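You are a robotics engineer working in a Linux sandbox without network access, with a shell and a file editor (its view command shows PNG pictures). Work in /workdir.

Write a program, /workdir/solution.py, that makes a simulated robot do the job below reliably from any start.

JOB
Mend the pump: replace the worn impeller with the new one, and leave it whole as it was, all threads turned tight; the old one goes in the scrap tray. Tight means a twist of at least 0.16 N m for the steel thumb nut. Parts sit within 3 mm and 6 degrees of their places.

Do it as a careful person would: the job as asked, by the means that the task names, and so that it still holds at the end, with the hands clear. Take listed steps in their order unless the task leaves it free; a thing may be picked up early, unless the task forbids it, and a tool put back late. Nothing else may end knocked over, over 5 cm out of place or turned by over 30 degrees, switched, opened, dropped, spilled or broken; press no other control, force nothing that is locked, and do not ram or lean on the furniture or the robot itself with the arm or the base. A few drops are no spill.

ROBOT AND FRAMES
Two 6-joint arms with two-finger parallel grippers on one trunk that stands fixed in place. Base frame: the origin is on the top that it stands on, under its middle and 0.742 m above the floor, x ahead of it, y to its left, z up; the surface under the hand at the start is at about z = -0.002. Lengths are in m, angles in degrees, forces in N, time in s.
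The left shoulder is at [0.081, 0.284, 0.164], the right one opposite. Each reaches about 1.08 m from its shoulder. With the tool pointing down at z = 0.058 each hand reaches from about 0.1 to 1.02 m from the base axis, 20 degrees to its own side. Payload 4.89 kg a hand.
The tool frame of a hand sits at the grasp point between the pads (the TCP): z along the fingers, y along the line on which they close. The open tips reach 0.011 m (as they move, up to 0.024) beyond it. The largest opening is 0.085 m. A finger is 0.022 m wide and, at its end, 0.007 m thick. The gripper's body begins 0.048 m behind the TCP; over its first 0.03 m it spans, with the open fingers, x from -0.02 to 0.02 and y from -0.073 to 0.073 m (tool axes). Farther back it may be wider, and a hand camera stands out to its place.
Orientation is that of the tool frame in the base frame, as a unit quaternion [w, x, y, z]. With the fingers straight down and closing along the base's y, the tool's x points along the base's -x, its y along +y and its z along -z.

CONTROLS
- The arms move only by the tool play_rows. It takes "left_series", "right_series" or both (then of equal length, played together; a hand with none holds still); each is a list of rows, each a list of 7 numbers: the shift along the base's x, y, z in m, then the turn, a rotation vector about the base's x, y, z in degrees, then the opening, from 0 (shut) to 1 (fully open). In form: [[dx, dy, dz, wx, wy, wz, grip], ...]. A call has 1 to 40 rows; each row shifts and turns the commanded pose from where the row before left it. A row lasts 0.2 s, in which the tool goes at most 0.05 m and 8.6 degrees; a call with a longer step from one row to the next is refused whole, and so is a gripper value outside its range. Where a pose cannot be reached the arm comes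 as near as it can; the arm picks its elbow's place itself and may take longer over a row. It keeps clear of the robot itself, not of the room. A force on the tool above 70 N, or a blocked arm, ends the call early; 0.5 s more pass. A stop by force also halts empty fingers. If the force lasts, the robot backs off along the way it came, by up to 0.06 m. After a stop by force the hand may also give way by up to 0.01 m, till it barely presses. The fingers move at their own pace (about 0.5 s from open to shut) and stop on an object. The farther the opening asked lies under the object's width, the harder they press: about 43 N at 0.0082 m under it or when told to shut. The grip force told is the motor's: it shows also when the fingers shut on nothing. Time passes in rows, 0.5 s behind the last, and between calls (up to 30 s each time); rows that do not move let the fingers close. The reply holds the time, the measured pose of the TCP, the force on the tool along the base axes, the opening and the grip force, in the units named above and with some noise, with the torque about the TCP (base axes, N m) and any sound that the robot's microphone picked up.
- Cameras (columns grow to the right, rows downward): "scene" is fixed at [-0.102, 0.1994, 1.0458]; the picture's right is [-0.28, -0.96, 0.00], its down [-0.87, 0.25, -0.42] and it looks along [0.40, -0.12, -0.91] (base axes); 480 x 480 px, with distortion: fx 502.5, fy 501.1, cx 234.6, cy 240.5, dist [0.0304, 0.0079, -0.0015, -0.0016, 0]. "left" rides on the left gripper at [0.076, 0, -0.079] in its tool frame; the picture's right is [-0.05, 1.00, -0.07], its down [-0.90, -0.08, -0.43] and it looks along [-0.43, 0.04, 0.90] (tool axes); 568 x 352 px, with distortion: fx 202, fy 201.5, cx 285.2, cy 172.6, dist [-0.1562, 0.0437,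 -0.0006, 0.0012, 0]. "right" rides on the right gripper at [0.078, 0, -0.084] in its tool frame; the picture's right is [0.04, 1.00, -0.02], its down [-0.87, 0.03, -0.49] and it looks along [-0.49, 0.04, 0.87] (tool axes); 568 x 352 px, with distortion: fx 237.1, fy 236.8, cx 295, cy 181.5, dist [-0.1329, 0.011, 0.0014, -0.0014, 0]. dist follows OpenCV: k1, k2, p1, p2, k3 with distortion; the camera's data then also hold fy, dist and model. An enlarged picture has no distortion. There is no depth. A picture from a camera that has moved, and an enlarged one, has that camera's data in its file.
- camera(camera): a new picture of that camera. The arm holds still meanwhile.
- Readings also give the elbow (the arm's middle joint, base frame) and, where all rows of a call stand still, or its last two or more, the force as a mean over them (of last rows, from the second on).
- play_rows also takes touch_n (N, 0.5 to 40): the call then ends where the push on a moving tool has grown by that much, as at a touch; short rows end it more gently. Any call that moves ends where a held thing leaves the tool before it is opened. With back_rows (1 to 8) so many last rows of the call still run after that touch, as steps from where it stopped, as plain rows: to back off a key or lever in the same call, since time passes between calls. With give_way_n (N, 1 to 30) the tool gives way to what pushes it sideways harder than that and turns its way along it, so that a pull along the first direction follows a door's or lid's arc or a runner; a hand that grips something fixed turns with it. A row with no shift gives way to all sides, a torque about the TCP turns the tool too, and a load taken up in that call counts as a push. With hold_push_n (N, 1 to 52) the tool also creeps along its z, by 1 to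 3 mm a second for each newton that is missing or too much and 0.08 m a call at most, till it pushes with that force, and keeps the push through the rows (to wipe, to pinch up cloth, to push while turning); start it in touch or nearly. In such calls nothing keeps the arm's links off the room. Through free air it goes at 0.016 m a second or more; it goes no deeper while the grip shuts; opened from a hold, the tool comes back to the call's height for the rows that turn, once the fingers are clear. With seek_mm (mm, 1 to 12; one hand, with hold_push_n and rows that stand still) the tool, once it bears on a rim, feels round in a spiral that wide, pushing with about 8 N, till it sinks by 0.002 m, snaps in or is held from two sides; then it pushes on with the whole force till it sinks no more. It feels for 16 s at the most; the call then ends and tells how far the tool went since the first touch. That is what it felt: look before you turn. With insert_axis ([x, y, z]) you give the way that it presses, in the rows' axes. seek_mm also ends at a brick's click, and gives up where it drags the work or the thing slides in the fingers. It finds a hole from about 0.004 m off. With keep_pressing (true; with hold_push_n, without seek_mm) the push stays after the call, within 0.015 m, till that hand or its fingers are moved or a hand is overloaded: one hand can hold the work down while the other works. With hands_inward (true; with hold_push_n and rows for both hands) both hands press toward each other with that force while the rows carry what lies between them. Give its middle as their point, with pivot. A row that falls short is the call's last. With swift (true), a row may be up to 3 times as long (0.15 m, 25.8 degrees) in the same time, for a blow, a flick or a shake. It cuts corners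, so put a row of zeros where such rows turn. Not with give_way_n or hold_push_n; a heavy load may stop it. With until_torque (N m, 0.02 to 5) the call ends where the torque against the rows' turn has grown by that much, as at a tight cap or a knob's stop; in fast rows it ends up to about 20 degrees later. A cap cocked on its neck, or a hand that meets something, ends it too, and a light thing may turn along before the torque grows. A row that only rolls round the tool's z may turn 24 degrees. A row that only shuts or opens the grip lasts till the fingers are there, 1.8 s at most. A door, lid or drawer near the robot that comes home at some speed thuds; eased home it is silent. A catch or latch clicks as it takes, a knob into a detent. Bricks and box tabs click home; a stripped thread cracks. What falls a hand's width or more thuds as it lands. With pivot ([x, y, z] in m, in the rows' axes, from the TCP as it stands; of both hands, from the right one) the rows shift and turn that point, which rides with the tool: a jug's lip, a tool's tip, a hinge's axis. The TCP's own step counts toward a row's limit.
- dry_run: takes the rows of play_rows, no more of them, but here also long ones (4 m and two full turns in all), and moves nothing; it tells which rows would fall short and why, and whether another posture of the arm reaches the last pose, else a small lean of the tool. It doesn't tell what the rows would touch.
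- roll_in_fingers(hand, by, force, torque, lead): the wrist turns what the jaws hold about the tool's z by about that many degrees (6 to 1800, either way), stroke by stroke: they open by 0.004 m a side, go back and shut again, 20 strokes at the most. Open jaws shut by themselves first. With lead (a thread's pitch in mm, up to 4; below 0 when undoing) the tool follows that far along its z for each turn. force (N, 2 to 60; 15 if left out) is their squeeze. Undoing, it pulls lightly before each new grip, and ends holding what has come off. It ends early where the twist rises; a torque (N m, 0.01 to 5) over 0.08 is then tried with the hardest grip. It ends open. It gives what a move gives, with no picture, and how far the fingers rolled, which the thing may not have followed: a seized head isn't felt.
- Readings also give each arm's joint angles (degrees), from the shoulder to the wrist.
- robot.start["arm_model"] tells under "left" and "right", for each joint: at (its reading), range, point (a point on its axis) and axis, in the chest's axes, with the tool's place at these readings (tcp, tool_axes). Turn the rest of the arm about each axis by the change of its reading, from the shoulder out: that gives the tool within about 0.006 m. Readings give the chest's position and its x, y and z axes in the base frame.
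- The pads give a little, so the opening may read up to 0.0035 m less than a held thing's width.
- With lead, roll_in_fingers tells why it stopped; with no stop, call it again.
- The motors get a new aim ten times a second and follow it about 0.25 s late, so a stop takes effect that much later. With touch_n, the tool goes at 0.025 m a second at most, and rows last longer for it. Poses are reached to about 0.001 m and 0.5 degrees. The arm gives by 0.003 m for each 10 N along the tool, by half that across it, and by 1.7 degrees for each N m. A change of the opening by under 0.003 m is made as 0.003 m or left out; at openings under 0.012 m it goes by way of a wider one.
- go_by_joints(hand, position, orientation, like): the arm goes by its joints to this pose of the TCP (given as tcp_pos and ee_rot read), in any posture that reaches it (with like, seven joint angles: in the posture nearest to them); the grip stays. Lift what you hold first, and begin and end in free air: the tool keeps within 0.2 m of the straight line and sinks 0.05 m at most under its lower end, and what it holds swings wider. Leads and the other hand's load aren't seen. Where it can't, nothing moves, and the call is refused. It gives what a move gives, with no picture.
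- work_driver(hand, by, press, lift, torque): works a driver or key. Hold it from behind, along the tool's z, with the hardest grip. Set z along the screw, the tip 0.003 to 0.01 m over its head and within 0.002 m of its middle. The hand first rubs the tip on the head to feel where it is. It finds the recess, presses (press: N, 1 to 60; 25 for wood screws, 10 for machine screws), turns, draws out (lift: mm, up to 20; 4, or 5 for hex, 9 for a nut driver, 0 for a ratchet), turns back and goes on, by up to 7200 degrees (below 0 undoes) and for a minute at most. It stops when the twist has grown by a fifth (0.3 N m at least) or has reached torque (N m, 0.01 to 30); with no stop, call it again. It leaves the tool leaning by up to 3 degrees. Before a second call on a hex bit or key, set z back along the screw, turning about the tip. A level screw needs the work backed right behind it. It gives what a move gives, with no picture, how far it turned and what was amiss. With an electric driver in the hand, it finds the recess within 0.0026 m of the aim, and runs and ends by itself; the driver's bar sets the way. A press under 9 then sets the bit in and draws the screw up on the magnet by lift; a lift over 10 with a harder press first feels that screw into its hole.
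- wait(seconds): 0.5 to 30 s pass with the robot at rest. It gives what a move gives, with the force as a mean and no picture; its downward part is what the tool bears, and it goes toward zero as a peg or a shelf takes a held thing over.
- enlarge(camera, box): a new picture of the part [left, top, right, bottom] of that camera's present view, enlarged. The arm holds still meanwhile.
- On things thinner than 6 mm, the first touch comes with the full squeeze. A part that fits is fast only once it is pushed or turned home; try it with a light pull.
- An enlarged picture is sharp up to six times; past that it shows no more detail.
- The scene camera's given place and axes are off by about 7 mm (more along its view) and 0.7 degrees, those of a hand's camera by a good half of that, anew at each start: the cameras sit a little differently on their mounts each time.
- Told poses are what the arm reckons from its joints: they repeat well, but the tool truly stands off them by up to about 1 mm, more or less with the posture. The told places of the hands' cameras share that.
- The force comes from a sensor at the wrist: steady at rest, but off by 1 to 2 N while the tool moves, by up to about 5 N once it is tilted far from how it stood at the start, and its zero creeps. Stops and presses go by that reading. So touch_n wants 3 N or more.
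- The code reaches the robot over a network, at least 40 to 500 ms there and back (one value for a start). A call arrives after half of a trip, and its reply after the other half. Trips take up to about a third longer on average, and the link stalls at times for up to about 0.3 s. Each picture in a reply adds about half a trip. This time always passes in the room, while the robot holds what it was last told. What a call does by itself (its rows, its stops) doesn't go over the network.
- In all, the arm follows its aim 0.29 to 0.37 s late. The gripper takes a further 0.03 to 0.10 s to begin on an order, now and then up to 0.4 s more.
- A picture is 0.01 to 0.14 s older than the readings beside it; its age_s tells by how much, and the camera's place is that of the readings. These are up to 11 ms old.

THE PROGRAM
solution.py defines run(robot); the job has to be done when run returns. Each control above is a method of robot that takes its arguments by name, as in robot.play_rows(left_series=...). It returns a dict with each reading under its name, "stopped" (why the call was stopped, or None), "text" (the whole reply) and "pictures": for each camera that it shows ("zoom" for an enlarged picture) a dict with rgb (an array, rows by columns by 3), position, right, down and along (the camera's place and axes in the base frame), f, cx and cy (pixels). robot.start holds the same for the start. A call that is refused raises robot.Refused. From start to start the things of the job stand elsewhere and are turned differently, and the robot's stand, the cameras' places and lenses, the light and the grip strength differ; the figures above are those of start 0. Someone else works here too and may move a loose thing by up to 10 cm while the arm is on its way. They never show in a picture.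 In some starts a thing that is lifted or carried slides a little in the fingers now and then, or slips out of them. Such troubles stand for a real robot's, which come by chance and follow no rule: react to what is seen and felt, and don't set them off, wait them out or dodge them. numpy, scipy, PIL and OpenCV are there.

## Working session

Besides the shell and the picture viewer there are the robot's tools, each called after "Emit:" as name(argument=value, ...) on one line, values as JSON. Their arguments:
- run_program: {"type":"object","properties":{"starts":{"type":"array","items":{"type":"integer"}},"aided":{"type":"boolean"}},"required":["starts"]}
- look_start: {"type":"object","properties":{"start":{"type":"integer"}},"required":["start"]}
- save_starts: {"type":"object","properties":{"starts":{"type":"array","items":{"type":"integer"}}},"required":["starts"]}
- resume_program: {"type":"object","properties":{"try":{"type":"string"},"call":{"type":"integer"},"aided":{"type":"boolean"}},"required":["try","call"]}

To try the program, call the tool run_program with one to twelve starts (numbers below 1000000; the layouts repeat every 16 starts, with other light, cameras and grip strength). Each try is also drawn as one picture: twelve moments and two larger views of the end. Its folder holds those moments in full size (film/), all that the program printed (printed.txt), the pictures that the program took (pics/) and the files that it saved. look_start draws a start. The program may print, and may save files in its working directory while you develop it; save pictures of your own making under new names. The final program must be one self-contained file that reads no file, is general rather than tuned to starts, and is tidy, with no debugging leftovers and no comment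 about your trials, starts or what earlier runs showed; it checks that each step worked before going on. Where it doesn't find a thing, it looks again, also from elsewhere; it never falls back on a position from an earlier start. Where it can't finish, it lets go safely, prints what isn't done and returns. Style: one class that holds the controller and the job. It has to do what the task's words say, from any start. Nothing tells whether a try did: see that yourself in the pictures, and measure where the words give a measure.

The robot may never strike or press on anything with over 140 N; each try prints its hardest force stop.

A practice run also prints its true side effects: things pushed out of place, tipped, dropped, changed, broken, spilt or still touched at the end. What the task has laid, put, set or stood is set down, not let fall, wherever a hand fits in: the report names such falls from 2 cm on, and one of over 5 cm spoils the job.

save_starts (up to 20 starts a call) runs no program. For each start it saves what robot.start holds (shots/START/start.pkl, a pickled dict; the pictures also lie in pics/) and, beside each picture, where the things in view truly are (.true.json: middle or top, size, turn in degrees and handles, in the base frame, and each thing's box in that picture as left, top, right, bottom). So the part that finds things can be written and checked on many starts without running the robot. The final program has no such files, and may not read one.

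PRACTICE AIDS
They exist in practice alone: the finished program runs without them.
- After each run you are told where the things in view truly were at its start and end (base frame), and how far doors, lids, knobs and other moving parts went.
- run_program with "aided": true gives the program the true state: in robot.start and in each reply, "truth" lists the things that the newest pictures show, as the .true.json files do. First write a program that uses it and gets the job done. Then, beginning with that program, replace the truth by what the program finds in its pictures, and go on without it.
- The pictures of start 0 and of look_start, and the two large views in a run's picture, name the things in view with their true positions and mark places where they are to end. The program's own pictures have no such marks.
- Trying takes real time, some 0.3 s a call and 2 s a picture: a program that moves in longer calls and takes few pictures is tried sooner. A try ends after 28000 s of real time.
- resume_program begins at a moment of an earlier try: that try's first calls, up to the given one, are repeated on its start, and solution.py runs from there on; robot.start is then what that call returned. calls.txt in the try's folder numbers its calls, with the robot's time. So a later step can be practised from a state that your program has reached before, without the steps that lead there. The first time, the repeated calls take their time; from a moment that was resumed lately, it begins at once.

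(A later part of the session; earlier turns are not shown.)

```bash
cd /workdir; wc -l my/sol.py; sed -n 1,420p my/sol.py
```

```text
1668 my/sol.py
"""Mends the drain pump: strips it, swaps the impeller and builds it up again.

A pose is [x, y, z, yaw, lean x, lean y]: the TCP in m, the bearing of the tool's x axis (the
camera's side) and a level rotation vector that leans the tool out of the vertical, in degrees.
The sizes of the pump's parts are nominal, and are scaled by the measured circle of its studs.
"""
from contextlib import suppress
from functools import lru_cache
from itertools import islice
from types import SimpleNamespace

import cv2
import numpy as np
from scipy import ndimage, optimize
from scipy.spatial.transform import Rotation

UP = np.array([0.0, 0.0, 1.0])
SIDE = {"left": 1, "right": -1}
OTHER = {"left": "right", "right": "left"}
WIDEST = 0.085
FINGER_GAP = 0.005
HOVER = 0.07
ELBOW_OVERHANG = 0.08
FARTHEST_AHEAD = 0.6
TRUNK_FOOT = 0.055
NODS = (0, 10, -10, 20, -20, 28, -28, 35, -35, 45, 55)
GIVE_PER_N = np.array([0.00012, 0.00012, 0.00027])

STUD_CIRCLE = 0.055
STUD_TOP = 0.1275
SHAFT_TOP = 0.099
FLANGE_RADIUS = 0.065
FLANGE_TOP = 0.072
FLANGE_BOTTOM = 0.055
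EAR_DEPTH = 0.0298
EAR_THICKNESS = 0.005
EAR_HOLE = [(0.0033, 0, 0)]
VANE_DEPTH = 0.002
VANE_THICKNESS = 0.002
THREAD_PITCH_MM = 0.8
THREAD_LENGTH = 0.0043
TIGHT_NM = 0.24
PRESS_N = 49
SEAT_SLACK = 0.0026
TRAY_HALF = np.array([0.065, 0.055])
TRAY_RIM = 0.03
TRAY_FLOOR = 0.004

# width: where it is gripped; depth: of the fingertips under its top; seat: its top over the bench when
# fitted; flats: angle between two ways to grip it; rings: edges of its top face as (radius, side on
# which the face ends, number of knurls); body: cylinders as (radius, from, to), measured down from its
# top; circles: its other round edges as (radius, distance from its top); likeness: the least score of
# its outline at which it counts as found.
SHAPES = {
    "nut": dict(radius=0.012, height=0.0138, width=0.0228, depth=0.0105, seat=0.1283, flats=20,
                rings=[(0.00405, -1, 0), (0.011, 1, 18)], body=[(0.0115, 0, 0.0095), (0.0067, 0.0095, 0.0136)],
                circles=[(0.0033, 0), (0.0034, 0.0136)], likeness=0.31),
    "housing": dict(radius=0.068, height=0.074, width=0.0306, depth=0.024, seat=0.1435, flats=120,
                    rings=[(0.012, 0, 0)], body=[(0.0153, 0, EAR_DEPTH), (0.033, EAR_DEPTH, 0.036)],
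                    circles=[(0.012, 0)], likeness=0.22),
    "cap": dict(radius=0.008, height=0.0138, width=0.0155, depth=0.0105, seat=0.1045, flats=30,
                rings=[(0.0077, 1, 0)], body=[(0.0079, 0.0019, 0.0138)],
                circles=[(0.0079, 0.0058), (0.0036, 0.0138)], likeness=0.3),
    "impeller": dict(radius=0.0225, height=0.016, width=0.0442, depth=0.0122, seat=0.0905, flats=60,
                     rings=[(0.0033, 0, 0), (0.00675, 0, 0)], body=[(0.00675, 0, 0.014), (0.0225, 0.014, 0.016)],
                     circles=[(0.0033, 0), (0.0037, 0.016)], likeness=0.3),
}

CELL = 0.003
CELLS = np.stack(np.meshgrid(np.arange(-0.15, 0.7, CELL), np.arange(-0.66, 0.66, CELL), indexing="ij"), -1)

# Where the camera stands and what it looks at in a survey; y counts toward the hand's own side.
SURVEY = [((0.34, 0.33), (0.30, 0.48)), ((0.30, 0.27), (0.22, 0.25)), ((0.17, 0.17), (0.20, 0.15)),
          ((0.32, 0.10), (0.25, 0.02)), ((0.17, 0.00), (0.20, -0.08)), ((0.32, -0.05), (0.25, -0.16)),
          ((0.20, -0.07), (0.22, -0.32)), ((0.30, -0.12), (0.30, -0.46))]


# ---------------------------------------------------------------- geometry

def bearing(angle):
    """Level unit vectors at the given angles."""
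    angle = np.radians(angle)
    return np.stack([np.cos(angle), np.sin(angle), 0 * angle], -1)


def angle_of(vector):
    return np.degrees(np.arctan2(vector[1], vector[0]))


def wrap(angle, period=360):
    return (angle + period / 2) % period - period / 2


def apart(a, b):
    """Level distance between points."""
    return np.linalg.norm(np.asarray(a)[..., :2] - np.asarray(b)[..., :2], axis=-1)


def unit(vector):
    return vector / np.linalg.norm(vector)


def frame_along(way, spin=0.0):
    """Three axes, as rows, of which the last points the given way; the others are spun round it, in radians."""
    first = unit(np.cross(way, [0.61, 0.59, 0.53]))
    first = np.cos(spin) * first + np.sin(spin) * np.cross(unit(way), first)
    return np.array([first, np.cross(unit(way), first), unit(way)])


def pose_at(point, yaw, nod=0.0):
    """A pose whose fingers swing toward the camera's side by nod."""
    return np.array([*point, yaw, *(nod * bearing(yaw - 90)[:2])], float)


def shifted(pose, shift):
    return pose + np.r_[shift, 0, 0, 0]


def at_height(place, z):
    return np.r_[place[:2], z, place[3:]]


def axes_of(pose):
    upright = np.column_stack([bearing(pose[3]), bearing(pose[3] - 90), -UP])
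    return Rotation.from_rotvec([pose[4], pose[5], 0], degrees=True).as_matrix() @ upright


def slid_to(pose, z):
    """A pose shifted along the tool's own axis to a height."""
    along = axes_of(pose)[:, 2]
    return shifted(pose, along * (z - pose[2]) / along[2])


def tip_reach(opening):
    """How far the fingertips stand beyond the TCP."""
    return np.sqrt(0.057 ** 2 - (opening / 2 - 0.0062) ** 2) - 0.033


def arm_joints(pose, base, side):
    """The three joints of the wrist and the elbow, when the tool of the arm that stands at base has a pose."""
    upper_arm, forearm, wrist_link, sideways = 0.425, 0.392, 0.1, 0.133
    shoulder, along = at_height(base, 0.164), axes_of(pose)[:, 2]
    last = pose[:3] - 0.242 * along
    level = np.sqrt(max(apart(last, shoulder) ** 2 - sideways ** 2, 1e-6))
    ahead = bearing(angle_of(last - shoulder) + side * angle_of([level, sideways]))
    leftward = np.cross(UP, ahead)
    middle = last + wrist_link * unit(np.cross(leftward, along))
    first = middle + side * 0.127 * leftward
    span = np.linalg.norm(first - shoulder)
    bend = np.arccos(np.clip((upper_arm ** 2 + span ** 2 - forearm ** 2) / (2 * upper_arm * span), -1, 1))
    lift = np.arctan2((first - shoulder) @ UP, (first - shoulder) @ ahead) + bend
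    return np.array([last, middle, first, shoulder + upper_arm * (np.cos(lift) * ahead + np.sin(lift) * UP)])


@lru_cache(maxsize=None)
def hand_points(opening):
    """Points on the underside of the gripper and its camera, in the tool's frame."""
    inner, tip = opening / 2, tip_reach(opening)
    knuckle = 0.065 + 0.1 * opening
    # x from, x to, |y| from, |y| to, z
    slabs = [(-0.011, 0.011, inner, inner + 0.008, tip), (-0.011, 0.011, inner, inner + 0.014, tip - 0.006),
             (-0.014, 0.014, inner, inner + 0.02, tip - 0.037), (-0.014, 0.014, inner, inner + 0.035, tip - 0.042),
             (-0.02, 0.02, 0, inner + 0.014, tip - 0.056), (-0.02, 0.02, 0, 0.043, -0.048),
             (-0.009, 0.009, 0.03, (inner + 0.035 + knuckle) / 2, tip - 0.047), (-0.009, 0.009, 0.04, knuckle, -0.04),
             (-0.055, -0.029, 0, 0.019, -0.084), (0.062, 0.108, 0, 0.025, -0.074), (0.03, 0.062, 0, 0.012, -0.1),
             (-0.038, 0.038, 0, 0.014, -0.1), (-0.028, 0.028, 0, 0.028, -0.1)]
    return np.array([(x, side * y, z) for x0, x1, y0, y1, z in slabs for side in (-1, 1)
                     for x in np.linspace(x0, x1, 2 + int((x1 - x0) / 0.008))
                     for y in np.linspace(y0, y1, 2 + int((y1 - y0) / 0.008))])


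def arm_points(joints):
    """Points on the underside of the wrist and the forearm."""
    ring = bearing(np.arange(0, 360, 45.0))
    bowl = 0.06 * np.vstack([ring, 0.7 * (ring - UP), -UP])
    return (np.linspace(joints[:-1], joints[1:], 4, endpoint=False).reshape(-1, 1, 3) + bowl).reshape(-1, 3)


def cells_at(z):
    return np.dstack([CELLS, np.full(CELLS.shape[:2], z)])


def read_map(chart, points):
    index = np.round((np.asarray(points)[..., :2] - CELLS[0, 0]) / CELL).astype(int)
    index = np.clip(index, 0, np.array(chart.shape[:2]) - 1)
    return chart[index[..., 0], index[..., 1]]


def disc(radius):
    return cv2.getStructuringElement(cv2.MORPH_ELLIPSE, (2 * int(round(radius)) + 1,) * 2)


def outside_box(points, centre, yaw, half=TRAY_HALF):
    """How far points lie outside a level rectangle, by default one of the tray's size; below zero inside it."""
    offset = np.asarray(points)[..., :2] - centre[:2]
    return (np.abs(offset @ bearing(np.array([yaw, yaw + 90]))[:, :2].T) - half).max(-1)


def meeting_point(rays):
    """The point nearest to rays given as (eye, point on the ray)."""
    left, right = np.zeros((3, 3)), np.zeros(3)
    for eye, point in rays:
        way = point - eye
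        across = (np.eye(3) - np.outer(way, way) / (way @ way)) / (way @ way)
        left, right = left + across, right + across @ eye
    return np.linalg.solve(left, right)


# ---------------------------------------------------------------- pictures

def camera_axes(picture):
    return np.column_stack([picture["right"], picture["down"], picture["along"]])


def seen_from(picture, position, axes):
    return dict(picture, position=position, right=axes[:, 0], down=axes[:, 1], along=axes[:, 2])


def in_frame(picture, origin, axes):
    """The picture with its camera's place given in another frame."""
    return seen_from(picture, axes.T @ (picture["position"] - origin), axes.T @ camera_axes(picture))


def remounted(picture, error):
    """The picture with its camera shifted and turned, in its own axes, by a mounting error."""
    axes = camera_axes(picture)
    return seen_from(picture, picture["position"] + axes @ error[:3],
                     axes @ Rotation.from_rotvec(error[3:]).as_matrix())


def project(picture, points):
    """Pixels of points; those that the lens cannot show land far outside the picture."""
    local = (np.asarray(points, float) - picture["position"]) @ camera_axes(picture)
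    depth = np.maximum(local[..., 2], 1e-6)
    x, y = local[..., 0] / depth, local[..., 1] / depth
    k1, k2, p1, p2, k3 = picture.get("dist", np.zeros(5))
    r2 = np.minimum(x * x + y * y, 1.7)
    gain = 1 + r2 * (k1 + r2 * (k2 + r2 * k3))
    x, y = np.clip(x, -9, 9), np.clip(y, -9, 9)
    u = x * gain + 2 * p1 * x * y + p2 * (r2 + 2 * x * x)
    v = y * gain + 2 * p2 * x * y + p1 * (r2 + 2 * y * y)
    return np.stack([picture["cx"] + picture["f"] * u, picture["cy"] + picture.get("fy", picture["f"]) * v], -1)


def sample(image, picture, points, border=cv2.BORDER_CONSTANT):
    pixels = project(picture, points).astype(np.float32)
    return cv2.remap(np.float32(image), pixels[..., 0], pixels[..., 1], cv2.INTER_LINEAR, borderMode=border)


def in_view(picture, points, margin=0):
    pixels = project(picture, points)
    return ((pixels >= margin) & (pixels <= np.array(picture["rgb"].shape[1::-1]) - 1 - margin)).all(-1)


def pixel_size(picture, point):
    return float((point - picture["position"]) @ picture["along"] / picture["f"])


def level_grid(centre, half, step):
    ticks = np.arange(-np.ceil(half / step), np.ceil(half / step) + 1) * step
    x, y = np.meshgrid(ticks, ticks, indexing="ij")
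    return np.dstack([x, y, 0 * x]) + centre


def correlate(image, kernel):
    return cv2.filter2D(np.float32(image), -1, np.float32(kernel), borderType=cv2.BORDER_CONSTANT)


def log_colours(picture):
    return np.log(cv2.GaussianBlur(np.float32(picture["rgb"]), (0, 0), 1.2) + 6)


def tones(picture, blur):
    return cv2.GaussianBlur(np.sqrt(np.float32(picture["rgb"]) + 8), (0, 0), blur)


def redness(picture):
    colours = log_colours(picture)
    return np.clip(1.5 * (colours[..., 0] - colours[..., 1] - 0.3), 0, 1)


def bench_masks(pictures):
    """For each picture, the pixels that show the bare green bench."""
    green = np.float32([-0.7, 1, -0.3])
    middle = level_grid([0.24, 0, 0], 0.45, 0.008)[40:-40]
    tints = []
    for picture in pictures:
        colours = log_colours(picture)
        probes = sample(colours, picture, middle)[in_view(picture, middle)]
        order = np.argsort(probes @ green)
        tints.append(colours - np.median(probes[order[int(0.6 * len(order)):]], 0))
    greys = np.concatenate([tint[tint[..., 1] > -0.3] @ green for tint in tints])
    grey = np.median(np.append(greys[(greys < -0.11) & (greys > -0.4)], -0.2))
    masks = []
    for tint in tints:
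        paleness = tint @ green / grey
        possible = (tint[..., 1] > -1.3) & (tint[..., 1] - tint[..., 2] > -0.25)
        smooth = ndimage.gaussian_gradient_magnitude(tint[..., 1], 1) < 0.025
        sure = ndimage.binary_opening(possible & (paleness < 0.45), iterations=2)
        likely = ndimage.binary_opening(possible & smooth & (paleness < 0.7), iterations=2)
        masks.append(ndimage.binary_propagation(sure, mask=sure | likely))
    return masks


def find_tray(pictures, z):
    """Score, middle and yaw of the red tray whose rim is at height z."""
    cells = cells_at(z)
    count = sum(in_view(picture, cells) for picture in pictures)
    red = sum(sample(redness(picture), picture, cells) for picture in pictures) / np.maximum(count, 1)
    patch = level_grid(np.zeros(3), 0.11, CELL)
    best = (-1.0, None, 0)
    for yaw in range(0, 180, 5):
        outside = outside_box(patch, np.zeros(2), yaw)
        inner, outer = (outside < 0) & (outside > -0.025), (outside > 0) & (outside < 0.015)
        score = correlate(red, inner / inner.sum() - outer / outer.sum())
        at = np.unravel_index(score.argmax(), score.shape)
        if score[at] > best[0]:
            best = (score[at], cells[at], yaw)
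    return best


def edge_field(picture, centre, half, step):
    """Edges on a level patch, as complex numbers of at most unit size at twice the gradient's angle."""
    grid = level_grid(centre, half, step)
    image = tones(picture, max(0.7, 0.6 * step / pixel_size(picture, centre)))
    patch = sample(image, picture, grid, cv2.BORDER_REPLICATE)
    doubled = (((cv2.Scharr(patch, -1, 0, 1) + 1j * cv2.Scharr(patch, -1, 1, 0)) / 32) ** 2).mean(2)
    return grid, doubled / (np.abs(doubled) + 0.15 ** 2)


def ring_score(field, radius):
    """For each place of an edge field, how much of a circle is seen around it."""
    ticks = np.arange(-int(radius + 4), int(radius + 4) + 1.0)
    offset = ticks[:, None] + 1j * ticks
    weight = np.exp(-0.5 * ((np.abs(offset) - radius) / 0.8) ** 2)
    kernel = weight / weight.sum() * np.exp(2j * np.angle(offset))
    return correlate(field.real, kernel.real) + correlate(field.imag, kernel.imag)


def rings_score(field, radii):
    scores = [ring_score(field, radius) for radius in radii]
    return (np.mean(scores, 0) + np.min(scores, 0)) / 2


def find_face(picture, guess, rings, scale, reach, spread=0.04):
    """Finds a level face with the given rings within reach of a guess, at the height of the guess."""
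    radii = scale * np.array([ring[0] for ring in rings])
    step = max(min(radii.min() / 14, 0.0003), 0.8 * pixel_size(picture, guess))
    grid, field = edge_field(picture, guess, reach + 1.3 * radii.max(), step)
    best = (-1.0, guess, 1.0)
    for size in 1 + np.linspace(-spread, spread, 1 + 2 * int(np.ceil(spread * radii.max() / step))):
        score = np.where(apart(grid, guess) <= reach, rings_score(field, radii * size / step), -1)
        at = np.unravel_index(score.argmax(), score.shape)
        if score[at] > best[0]:
            best = (score[at], grid[at], size)
    centre, fitted, fit = fit_face(picture, best[1], rings, radii * best[2])
    return SimpleNamespace(score=best[0], fit=fit, centre=centre, size=fitted.sum() / radii.sum(),
                           ray=(picture["position"], centre))


def fit_face(picture, centre, rings, radii):
    """Fits rings to the edges near them; gives their middle, their radii and the share that fits."""
    pixel = pixel_size(picture, centre)
    image = tones(picture, 0.7)
    angles = np.arange(0.0, 360.0, 2.0)
    outward = bearing(angles)
    for band in (0.0006 + 1.5 * pixel, 0.0004 + pixel):
        terms, offsets = [], []
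        for k, (_, side, knurls) in enumerate(rings):
            along = (side or 1) * np.arange(-band - pixel, band + pixel, pixel / 4)
            points = centre + outward[:, None] * (radii[k] + along)[:, None]
            profile = sample(image, picture, points, cv2.BORDER_REPLICATE)
            slope = ndimage.gaussian_filter(profile, (0.7 if knurls else 3, 2, 0), (0, 1, 0), mode="nearest")
            slope = 4 * np.sqrt((slope ** 2).mean(2))
            floor = np.maximum(0.1, (0.2 if side else 0.95) * slope[:, 1:-1].max(1, keepdims=True))
            peak = (slope[:, 1:-1] >= slope[:, :-2]) & (slope[:, 1:-1] > slope[:, 2:]) & (slope[:, 1:-1] > floor)
            term = np.zeros((len(angles), 2 + 3 * len(rings)))
            term[:, :2], term[:, 2 + 3 * k] = outward[:, :2], 1
            if knurls:
                term[:, 3 + 3 * k:5 + 3 * k] = bearing(knurls * angles)[:, :2]
            terms.append(term[peak.any(1)])
            offsets.append(along[1:-1][peak.argmax(1)][peak.any(1)])
        terms, offsets = np.vstack(terms), np.concatenate(offsets)
        weight = np.ones(len(offsets))
        for width in (band, band / 2, 1.5 * pixel, pixel, pixel):
            weighted = terms.T * weight ** 2
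            change = np.linalg.solve(weighted @ terms + 0.5 * np.eye(len(weighted)), weighted @ offsets)
            weight = np.clip(1 - ((offsets - terms @ change) / max(width, 0.0002)) ** 2, 0, 1)
        centre, radii = centre + np.r_[change[:2], 0], radii + change[2::3]
    return centre, radii, weight.sum() / len(angles) / len(rings)


def read_field(field, offsets):
    """Values of a square patch at offsets from its middle, in cells."""
    index = np.moveaxis(offsets[..., :2], -1, 0) + (len(field) - 1) / 2
    return ndimage.map_coordinates(field, index, order=1)


def find_vanes(picture, top, scale):
    """Score and bearing of the six vanes of an impeller."""
    step = max(0.0002, 0.8 * pixel_size(picture, top))
    _, field = edge_field(picture, top - UP * VANE_DEPTH * scale, 0.025 * scale, step)
    angles = np.arange(0.0, 360.0, 0.5)
    spokes = bearing(angles) * np.linspace(0.009, 0.021, 25)[:, None, None]
    flanks = [read_field(field, (spokes + side * VANE_THICKNESS / 2 * bearing(angles + 90)) * scale / step)
              for side in (-1, 1)]
    score = -(np.mean(flanks, (0, 1)) * np.exp(-2j * np.radians(angles))).real.reshape(6, -1).mean(0)
    return score.max(), angles[score.argmax()]


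def find_ears(picture, top, scale):
    """Score of the three holes of a loose housing, and the bearing of the one opposite its outlet."""
    step = max(0.0003, 0.8 * pixel_size(picture, top))
    _, field = edge_field(picture, top - UP * EAR_DEPTH * scale, 0.063 * scale, step)
    holes = ndimage.maximum_filter(ring_score(field, EAR_HOLE[0][0] * scale / step), int(0.003 / step) | 1)
    angles = np.arange(0.0, 360.0, 0.25)
    score = read_field(holes, bearing(angles) * STUD_CIRCLE * scale / step).reshape(3, -1).mean(0)
    score = ndimage.gaussian_filter1d(score, 4, mode="wrap")
    return score.max(), ear_opposite_outlet(picture, top, scale, angles[score.argmax()])
```

```bash
cd /workdir; sed -n 420,860p my/sol.py
```

```text
def ear_opposite_outlet(picture, top, scale, ear):
    colours = log_colours(picture)
    deck = top + scale * (0.025 * bearing(np.arange(0, 360, 10.0)) - UP * EAR_DEPTH)
    plastic = np.median(sample(colours, picture, deck[None])[0], 0)
    ears = ear + np.array([0, 120, 240])
    pipes = top - scale * (bearing(ears)[:, None] * np.linspace(0.046, 0.058, 12)[:, None] + UP * 0.043)
    unlike = np.median(sample(colours, picture, pipes), 1) - plastic
    return wrap(ears[(np.abs(unlike[:, 1]) + 4 * np.abs(unlike[:, 0] - unlike[:, 1])).argmin()])


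def find_nuts(picture, guess):
    """Score and rough places of three nuts that stand evenly round a middle near the guess."""
    step = max(0.0005, 0.8 * pixel_size(picture, guess))
    grid, field = edge_field(picture, guess, 0.1, step)
    middles = level_grid(np.zeros(3), 0.021, 0.0015).reshape(-1, 1, 1, 3)
    spokes = STUD_CIRCLE * bearing(np.arange(0, 360, 1.5).reshape(3, -1))
    best = (-1.0, None)
    for size in np.arange(0.82, 1.25, 0.025):
        nuts = rings_score(field, [ring[0] * size / step for ring in SHAPES["nut"]["rings"]])
        places = middles + spokes * size
        score = read_field(ndimage.maximum_filter(nuts, 3), places / step).mean(1)
        middle, turn = np.unravel_index(score.argmax(), score.shape)
        if score.max() > best[0]:
            best = (score.max(), guess + places[middle, :, turn])
    return best


def vane_edges(part, spin, sight):
    """Points and tangents of those edges of an impeller's vanes that no other vane hides from a line of sight."""
    (hub, _, root), (tip, _, _) = part.body
    corners = np.array([(hub, VANE_DEPTH), (tip, VANE_DEPTH), (tip, root), (hub, root)])
    rim = np.linspace(corners[:-1], corners[1:], 8)[1:-1].reshape(-1, 2)
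    ways = np.tile(0.6 * np.sign(np.diff(corners, axis=0)), (6, 1))
    angles = spin + np.arange(0, 360, 60.0)
    points = np.vstack([rim @ [bearing(angle), -UP] + side * VANE_THICKNESS / 2 * bearing(angle + 90)
                        for angle in angles for side in (-1, 1)])
    tangents = np.vstack([ways @ [bearing(angle), -UP] for angle in np.repeat(angles, 2)])
    normals = bearing(angles[:3] + 90)
    behind = points @ normals.T / (normals @ sight + 1e-9)
    crossings = points[:, None] - behind[..., None] * sight
    hidden = ((behind > 0) & (apart(crossings, [0, 0]) < tip) & (-crossings[..., 2] > VANE_DEPTH)).any(1)
    return points[~hidden], tangents[~hidden]


def outline(part, own_axes):
    """The edges that show of a part seen along z: their offsets from its middle, and weights for an edge field."""
    across = unit(np.cross(own_axes[2], UP) + 1e-9)
    frame = np.array([across, np.cross(own_axes[2], across), own_axes[2]])
    circles = np.vstack([part.circles, part.body[:, :2], part.body[:, ::2]])
    spokes = bearing(np.arange(0, 360, 9.0))
    sides = spokes[::5 if part.kind == "nut" else 20]
    flanks = np.array([(x * radius, y * radius, -start - share * (end - start), (end - start) / part.height)
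                       for radius, start, end in part.body for x, y, _ in sides for share in np.arange(1, 8) / 8])
    points = np.vstack([*(circles[:, :1, None] * spokes - circles[:, 1:, None] * UP), flanks[:, :3]])
    tangents = np.vstack([np.tile(np.cross(UP, spokes), (len(circles), 1)), flanks[:, 3:] * UP])
    if part.kind == "impeller":
        vanes = vane_edges(part, angle_of(frame @ own_axes[0]), frame[:, 2])
        points, tangents = np.vstack([points, vanes[0]]), np.vstack([tangents, vanes[1]])
    x, y, z = points.T[..., None] - frame[:, 2, None, None] * np.geomspace(0.0005, 2 * part.radius, 24)
    hidden = np.any([(x * x + y * y < (radius - 0.0002) ** 2) & (-z > start) & (-z < end)
                     for radius, start, end in part.body], (0, 2))
    tangents = tangents[~hidden] @ frame @ [1, 1j, 0]
    weights = -tangents.conj() ** 2 / (np.abs(tangents) + 1e-9)
    offsets = (points[~hidden] + UP * part.height / 2) @ frame
    return offsets[:, :2], weights / np.sqrt(np.abs(weights).sum() * 20 * len(circles))


def colour_share(picture, part, middle):
    """How much of a part's middle has a colour that it may have: not the tray's red, and orange for the cap."""
    patch = level_grid(middle, 0.55 * part.span, part.span / 12)
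    red, green, blue = np.log(sample(picture["rgb"], picture, patch) + 6).T
    return np.mean((red + blue < 2 * green + 0.35) & (red > blue + 0.7 if part.kind == "cap" else red < blue + 1.4))


def find_lying(pictures, part, places):
    """Score, middle and axis of a part that lies anyhow, with its middle near one of the places."""
    centre = places.mean(0)
    half = np.linalg.norm(places - centre, axis=1).max() + 1.6 * part.span
    coarse, fine = min(part.span / 14, 0.001), min(part.span / 25, 0.0005)
    margin = int(np.hypot(part.span, part.height / 2) / coarse) + 2

    def sharp_edges(picture, step):
        grid, field = edge_field(picture, 0 * UP, half, step)
        return (field - 0.8 * ndimage.gaussian_filter(field, 3.5)) * in_view(picture, grid)

    def rough_scores(view, attitude):
        offsets, weights = outline(part, frame_along(attitude[:3], attitude[3]) @ view.frame.T)
        kernel = np.zeros((2 * margin + 1,) * 2, complex)
        np.add.at(kernel, tuple(np.round(offsets.T / coarse).astype(int) + margin), weights)
        chart = correlate(view.coarse.real, kernel.real) - correlate(view.coarse.imag, kernel.imag)
        return read_field(cv2.dilate(chart, disc(1)), view.places)

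    def score(view, x):
        middle = view.frame @ x[:3] * part.span
        offsets, weights = outline(part, frame_along(x[3:6], x[6]) @ view.frame.T)
        return (read_field(view.fine, (middle[:2] + offsets) / (1 + middle[2] / view.distance) / fine) @ weights).real

    def refined(x, effort):
        fit = optimize.minimize(lambda x: -np.mean([score(view, x) for view in views]), x, method="Nelder-Mead",
                                options=dict(initial_simplex=x + 0.1 * np.eye(8, 7), maxfev=effort))
        middle = centre + fit.x[:3] * part.span
        allowed = np.linalg.norm(places - middle, axis=1).min() < 0.004
        colour = np.median([colour_share(picture, part, middle) for picture in pictures])
        return SimpleNamespace(x=fit.x, score=-fit.fun * allowed * colour, middle=middle, axis=unit(fit.x[3:6]))

    views = []
    for picture in pictures:
        frame = frame_along(centre - picture["position"])
        facing, local = in_frame(picture, centre, frame.T), (places - centre) @ frame.T
        distance = -facing["position"][2]
        views.append(SimpleNamespace(frame=frame, distance=distance, fine=sharp_edges(facing, fine),
                                     coarse=ndimage.gaussian_filter(sharp_edges(facing, coarse), 0.7),
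                                     places=local / (1 + local[:, 2:] / distance) / coarse))
    series = np.arange(900 if part.kind == "impeller" else 300)
    rise = np.linspace(-1, 1, len(series))[:, None]
    axes, spins = bearing(137.508 * series) * np.sqrt(1 - rise ** 2) + UP * rise, 0.791 * series
    scores = (sum(rough_scores(view, attitude) for view in views) for attitude in np.column_stack([axes, spins]))
    merits, spots = map(np.array, zip(*((row.max(), (places[row.argmax()] - centre) / part.span) for row in scores)))
    fits = [refined(np.r_[spots[way], axes[way], spins[way]], 80) for way in (0, -1)]
    for _ in range(8):
        way = merits.argmax()
        merits[np.abs(axes @ axes[way]) > 0.9] = -1
        fits += [refined(np.r_[spots[way], sign * axes[way], sign * spins[way]], 80) for sign in (1, -1)]
    fits.sort(key=lambda fit: fit.score)
    return max((refined(fit.x, 230) for fit in fits[-3:]), key=lambda fit: fit.score)


def fit_mount(sightings, places):
    """The camera's mounting error and the places that best explain (index, picture, point) sightings."""
    index = np.array([sighting[0] for sighting in sightings])
    eyes = np.array([picture["position"] for _, picture, _ in sightings])
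    axes = np.array([camera_axes(picture) for _, picture, _ in sightings])
    local = np.array([sighting[2] for sighting in sightings])

    def misfit(x):
        ways = np.einsum("nij,nj->ni", axes, Rotation.from_rotvec(x[3:6]).apply(local))
        offsets = x[6:].reshape(-1, 3)[index] - eyes - axes @ x[:3]
        misses = (ways * offsets[:, 2:] / ways[:, 2:] - offsets)[:, :2]
        return np.r_[misses.ravel() / 1e-4, x[:3] / 0.005, x[3:6] / 0.01, (x[6:] - places.ravel()) / 0.03]

    result = optimize.least_squares(misfit, np.r_[np.zeros(6), places.ravel()], loss="soft_l1", x_scale=1e-3)
    return result.x[:6], result.x[6:].reshape(-1, 3), np.median(np.abs(result.fun[:2 * len(index)])) * 1e-4


class PumpRepair:
    """The controller and the job.

    A LookupError means that a thing is not where it was thought to be, so that the step can be
    tried anew; a RuntimeError ends the job.
    """

    def __init__(self, robot):
        self.robot = robot
        self.readings = dict(robot.start)
        self.hand = "left"
        self.aim = {hand: self.pose(hand) for hand in SIDE}
        self.jaws = {hand: WIDEST for hand in SIDE}
        self.base = {hand: np.array(robot.start["arm_model"][hand]["point"][0]) for hand in SIDE}
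        self.lens = {hand: in_frame(robot.start["pictures"][hand], self.aim[hand][:3], axes_of(self.aim[hand]))
                     for hand in SIDE}
        self.mount_error = {hand: np.zeros(6) for hand in SIDE}
        self.bench_end = {hand: abs(self.base[hand][1]) + 0.07 for hand in SIDE}
        self.missed = {hand: [] for hand in SIDE}
        self.idle_force = np.zeros(3)
        self.views = []
        self.terrain = np.full(CELLS.shape[:2], 0.3, np.float32)
        self.bare = self.once_bare = np.zeros(CELLS.shape[:2], bool)
        self.bench, self.scale = 0.0, 1.0
        self.axis, self.studs, self.pump_yaw, self.tray = None, None, 0.0, None
        self.measured = {}
        self.parts = []
        self.fumbled = []
        self.held = self.in_way = None
        self.snapped = False

    # ------------------------------------------------------------ moving

    def call(self, control, **arguments):
        reply = getattr(self.robot, control)(**arguments)
        self.readings.update(reply)
        self.snapped |= "snap" in str(reply.get("heard"))
        return reply

    def pose(self, hand=None):
        hand = hand or self.hand
        axes = Rotation.from_quat(np.roll(self.readings[hand + "_ee_rot"], -1)).as_matrix()
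        lean = Rotation.align_vectors([axes[:, 2]], [-UP])[0]
        joints = self.readings[hand + "_joint angles"]
        wound = 180 + SIDE[hand] * (joints[6] - joints[0])
        yaw = wound + wrap(angle_of(lean.inv().apply(axes[:, 0])) - wound)
        return np.r_[self.readings[hand + "_tcp_pos"], yaw, lean.as_rotvec(degrees=True)[:2]]

    def opening(self):
        return self.readings[self.hand + "_opening"]

    def force(self):
        return np.array(self.readings[self.hand + "_force"]) - self.idle_force

    def outward(self, turn):
        """The yaw that has the camera turned by so much from the trunk toward the hand's own side."""
        return 180.0 - SIDE[self.hand] * turn

    def rows(self, path):
        grip = float(np.clip(self.jaws[self.hand] / WIDEST, 0, 1))
        return [[*(b - a)[:3].tolist(),
                 *Rotation.from_matrix(axes_of(b) @ axes_of(a).T).as_rotvec(degrees=True).tolist(), grip]
                for a, b in zip(path, path[1:])]

    def path(self, poses, step, turn):
        path = [self.aim[self.hand]]
        for pose in poses:
            change = pose - path[-1]
            count = max(1, np.linalg.norm(change[:3]) / step, (abs(change[3]) + np.linalg.norm(change[4:])) / turn)
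            path += list(np.linspace(path[-1], pose, int(np.ceil(count)) + 1)[1:])
        return path

    def play(self, *poses, step=0.045, still=0, **options):
        """Plays a path through the poses; gives the reason if it was stopped."""
        path = self.path(poses, step, 8.3)
        rows = self.rows(path + path[-1:] * still)
        for first in range(0, len(rows), 40):
            stopped = self.call("play_rows", **{self.hand + "_series": rows[first:first + 40]}, **options)["stopped"]
            if stopped:
                break
        self.aim[self.hand] = self.pose() if stopped else path[-1]
        if "hold_push_n" in options:
            self.aim[self.hand] = shifted(self.pose(), -self.force() * GIVE_PER_N)
        self.check_hold(stopped)
        return stopped

    def check_hold(self, stopped):
        part = self.held
        if part and ("left the tool" in (stopped or "") or self.opening() < part.pinch - 0.004):
            self.held, part.place = None, "lost"
            part.top = self.pose()[:3]
            raise LookupError(f"the {part.name} slipped out of the fingers")

    def move(self, *poses, step=0.045, still=0, slack=1):
        """Goes through free air, and makes sure that it arrives."""
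        for _ in range(4):
            stopped = self.play(*poses, step=step, still=still)
            if stopped and "left the tool" not in stopped:
                break
            error = (self.pose() - poses[-1]) / slack
            if np.linalg.norm(error[:3]) < 0.0018 and np.linalg.norm(error[3:]) < 1.2:
                return
            self.aim[self.hand], poses = self.pose(), poses[-1:]
        self.missed[self.hand].append(poses[-1])
        raise LookupError(f"the arm does not get where it has to ({stopped or 'out of reach'})")

    def settle(self, pose, within=0.0007, step=0.01):
        """Goes to a pose and works the joints' slack out of its level position and its turn."""
        self.move(pose, step=step)
        for slack in np.linspace(1, 1.8, 12):
            error = pose - self.pose()
            if np.linalg.norm(error[:2]) < slack * within and np.abs(error[3:]).max() < slack * 0.4:
                break
            self.play(self.aim[self.hand] + error * [0.6, 0.6, 0, 0.6, 0.5, 0.5])
        self.play(still=3)
        self.idle_force = np.array(self.readings[self.hand + "_force"])

    def grip(self, opening):
        self.jaws[self.hand] = opening
        self.play(still=2)

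    def lower(self, z, touch, step=0.001, way=at_height):
        """Sinks toward a height till the push has grown by touch; tells whether it did."""
        if not self.play(way(self.aim[self.hand], z), step=step, touch_n=touch) and self.pose()[2] < z + 0.0025:
            return False
        self.aim[self.hand] = self.pose()
        return True

    def feed(self, z, push):
        """Pushes down step by step, giving way sideways, till a height or a force is reached."""
        for _ in range(30):
            force = self.force()
            if force[2] > push or self.pose()[2] < z:
                break
            sideways = 0.0001 * (force[:2] - np.clip(force[:2], -1.5, 1.5))
            self.play(shifted(self.aim[self.hand], [*sideways, -min(0.0002 * push, 0.003)]), still=2)
        self.relax()

    def relax(self):
        """Gives way to what pushes the tool."""
        for _ in range(4):
            self.play(still=3)
            if np.linalg.norm(self.force()) < 3:
                break
            self.play(shifted(self.aim[self.hand], self.force() * GIVE_PER_N), step=0.003)
        self.aim[self.hand] = self.pose()

    def overreach(self, pose):
        """How far the elbow and the hand go beyond what is sure to be clear of the walls round the bench."""
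        side = SIDE[self.hand]
        joints = arm_joints(pose, self.base[self.hand], side)
        ahead = max(joints[:, 0].max() + 0.06, pose[0] + (hand_points(WIDEST) @ axes_of(pose)[0]).max())
        return np.array([side * joints[-1, 1] - self.bench_end[self.hand] - ELBOW_OVERHANG, ahead - FARTHEST_AHEAD])

    def can_follow(self, poses):
        """Whether the arm can follow the poses and keep off the walls."""
        path = self.path(poses, 0.15, 45)
        path = path[:-1:len(path) // 38 + 1] + path[-1:]
        beyond = np.array([self.overreach(pose) for pose in path])
        if (beyond > np.maximum(beyond[0], 0) + 0.003).any():
            return False
        try:
            return "fall short" not in self.robot.dry_run(**{self.hand + "_series": self.rows(path)})["text"]
        except self.robot.Refused:
            return False

    def back_out(self):
        """Draws a hand that is down among the things on the bench back along its own axis."""
        self.aim[self.hand] = self.pose()
        if self.pose()[2] < self.bench + HOVER - 0.015:
            self.play(slid_to(self.pose(), self.bench + HOVER), step=0.01)
            self.aim[self.hand] = self.pose()

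    def stand_back(self):
        """Takes the hand up and over to its own side."""
        self.back_out()
        self.travel(pose_at([0.36, SIDE[self.hand] * 0.26, 0.6], 180), slack=10)

    def change_hand(self):
        """Goes on with the other hand, and with the pump's place as that hand has measured it."""
        self.stand_back()
        self.hand = OTHER[self.hand]
        if self.studs is not None:
            studs = self.measured[self.hand]
            self.bench += (studs - self.studs)[:, 2].mean()
            self.studs, self.axis = studs, studs.mean(0)

    def hand_over(self, reason):
        """Breaks the step off, so that the other hand can try it."""
        if self.held:
            self.put_aside(shared=True)
        if OTHER[self.hand] in self.measured:
            self.change_hand()
        raise LookupError(reason)

    # ------------------------------------------------------------ what is in the way

    def height(self, nominal):
        return self.bench + nominal * self.scale

    def obstacles(self, margin, skip=None):
        """Two maps of heights, widened by a margin: of everything, and of what counts under the pump's flange."""
        heights = np.dstack([np.maximum(self.terrain, np.float32(self.bench))] * 2)

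        def add(mask, z, overhangs=False):
            for layer in range(1 if overhangs else 2):
                heights[mask, layer] = np.maximum(heights[mask, layer], z)

        def box(centre, yaw, *half):
            return outside_box(CELLS, centre, yaw, self.scale * np.array(half)) < 0

        add(apart(CELLS, [0, 0]) < TRUNK_FOOT, 0.06)
        add((np.abs(CELLS[..., 1]) < 0.026) & (CELLS[..., 0] < 0.072), 0.113)
        if self.axis is not None:
            add(box(self.axis, self.pump_yaw, 0.045, 0.05), self.height(0.01))
            add(box(self.axis, self.pump_yaw, 0.012, 0.072), self.height(0.012))
            add(apart(CELLS, self.axis) < 0.045 * self.scale, self.height(FLANGE_TOP))
            add(apart(CELLS, self.axis) < FLANGE_RADIUS * self.scale, self.height(FLANGE_TOP), True)
            for post in (at_height(self.axis, self.height(SHAFT_TOP)), *self.studs):
                add(apart(CELLS, post) < 0.005 * self.scale, post[2], True)
        if self.tray:
            outside = outside_box(CELLS, *self.tray)
            add(outside < 0, self.bench + TRAY_FLOOR)
            add((outside < 0) & (outside > -0.005), self.bench + TRAY_RIM)
        for part in self.parts:
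            if part is not skip and part.place in ("pump", "bench"):
                add(apart(CELLS, part.top) < part.width / 2 + CELL / 2, part.top[2], part.place == "pump")
                if part.kind == "housing":
                    deck = apart(CELLS, part.top) < 0.034 * self.scale
                    for yaw, half in zip(part.yaw + np.array([0, 120, 240, 180]), (0.032, 0.032, 0.032, 0.034)):
                        deck |= box(part.top + half * self.scale * bearing(yaw), yaw, half, 0.013)
                    add(deck, part.top[2] - EAR_DEPTH * self.scale, part.place == "pump")
        return cv2.dilate(heights, disc(margin / CELL))

    def headroom(self, heights, points):
        """How high the lowest of some points is over what stands beneath it."""
        floors, z = read_map(heights, points), points[..., 2]
        return (z - np.where(z < self.height(FLANGE_BOTTOM), floors[..., -1], floors[..., 0])).min()

    def clearance(self, heights, pose, opening):
        arm = arm_points(arm_joints(pose, self.base[self.hand], SIDE[self.hand]))
        return self.headroom(heights, np.vstack([pose[:3] + hand_points(round(opening, 3)) @ axes_of(pose).T, arm]))

    def free_view(self, heights, pose, point):
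        ray = np.linspace(point + UP * 0.004, pose[:3] + axes_of(pose) @ self.lens[self.hand]["position"], 60)
        return self.headroom(heights, ray) > 0

    def routes(self, goal):
        """Series of poses that lead over everything to the goal: for an empty hand a high one first, then a low one."""
        start, heights = self.aim[self.hand], self.obstacles(0.015)[..., :1]
        path = self.path([at_height(goal, start[2])], 0.02 if self.held else 0.04, 8)
        needs = [pose[2] + 0.012 - self.clearance(heights, pose, max(self.opening(), self.jaws[self.hand]))
                 for pose in path]
        if self.held:
            load = self.held.radius * bearing(np.arange(0, 360, 20.0)) * np.linspace(0, 1, 5)[:, None, None]
            floors = [max(read_map(heights, pose[:3] + load).max() + 0.018, self.bench + 0.04) for pose in path]
            needs = np.maximum(needs, np.array(floors) + self.held.height + self.held.offset[2])
        needs = np.r_[start[2], np.maximum(ndimage.maximum_filter1d(needs, 3), self.bench + 0.055), goal[2]]
        levels = np.minimum(np.maximum.accumulate(needs), np.maximum.accumulate(needs[::-1])[::-1])
        low = [at_height(pose, z) for pose, z in zip(path, levels[1:])]
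        high = low if self.held else [self.raised(pose, min(needs.max(), 0.32)) for pose in low]
        return [low + [goal]] if np.allclose(high, low) else [high + [goal], low + [goal]]

    def raised(self, pose, z):
        """A pose raised toward a height, as far as the elbow keeps off the wall."""
        higher = (at_height(pose, level) for level in np.arange(z, pose[2], -0.02))
        return next((high for high in higher if self.overreach(high)[0] < 0), pose)

    def reaches(self, goal, *further):
        """Whether the arm can travel to the goal, and on through further poses."""
        if any(apart(aim, pose) < 0.01 and np.abs(aim - pose)[3:].max() < 5
               for aim in (goal, *further) for pose in self.missed[self.hand]):
            return False
        return any(self.can_follow([*route, *further]) for route in reversed(self.routes(goal)))

    def travel(self, goal, **options):
        *higher, lowest = self.routes(goal)
        self.move(*next(filter(self.can_follow, higher), lowest), step=0.03 if self.held else 0.045, **options)

    def view_from(self, pose):
        """Brings the hand to rest at about a pose, if it gets there."""
        reached = self.reaches(pose)
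        if reached:
            self.travel(pose, still=3, slack=10)
        return reached

    def approach(self, pose, part):
        """How and from where the hand comes to a pose: along its own axis, or straight down if it holds the part."""
        way = at_height if self.held else slid_to
        rise = part.depth + 0.01 + (part.radius if part.place == "lost" else 0)
        return way, way(pose, max(pose[2] + rise, self.bench + HOVER))

    def fits(self, heights, pose, part):
        """Whether the hand, opened for a part, has room at a pose and on its way down there."""
        opening, above = part.width + 2 * FINGER_GAP, self.approach(pose, part)[1]
```

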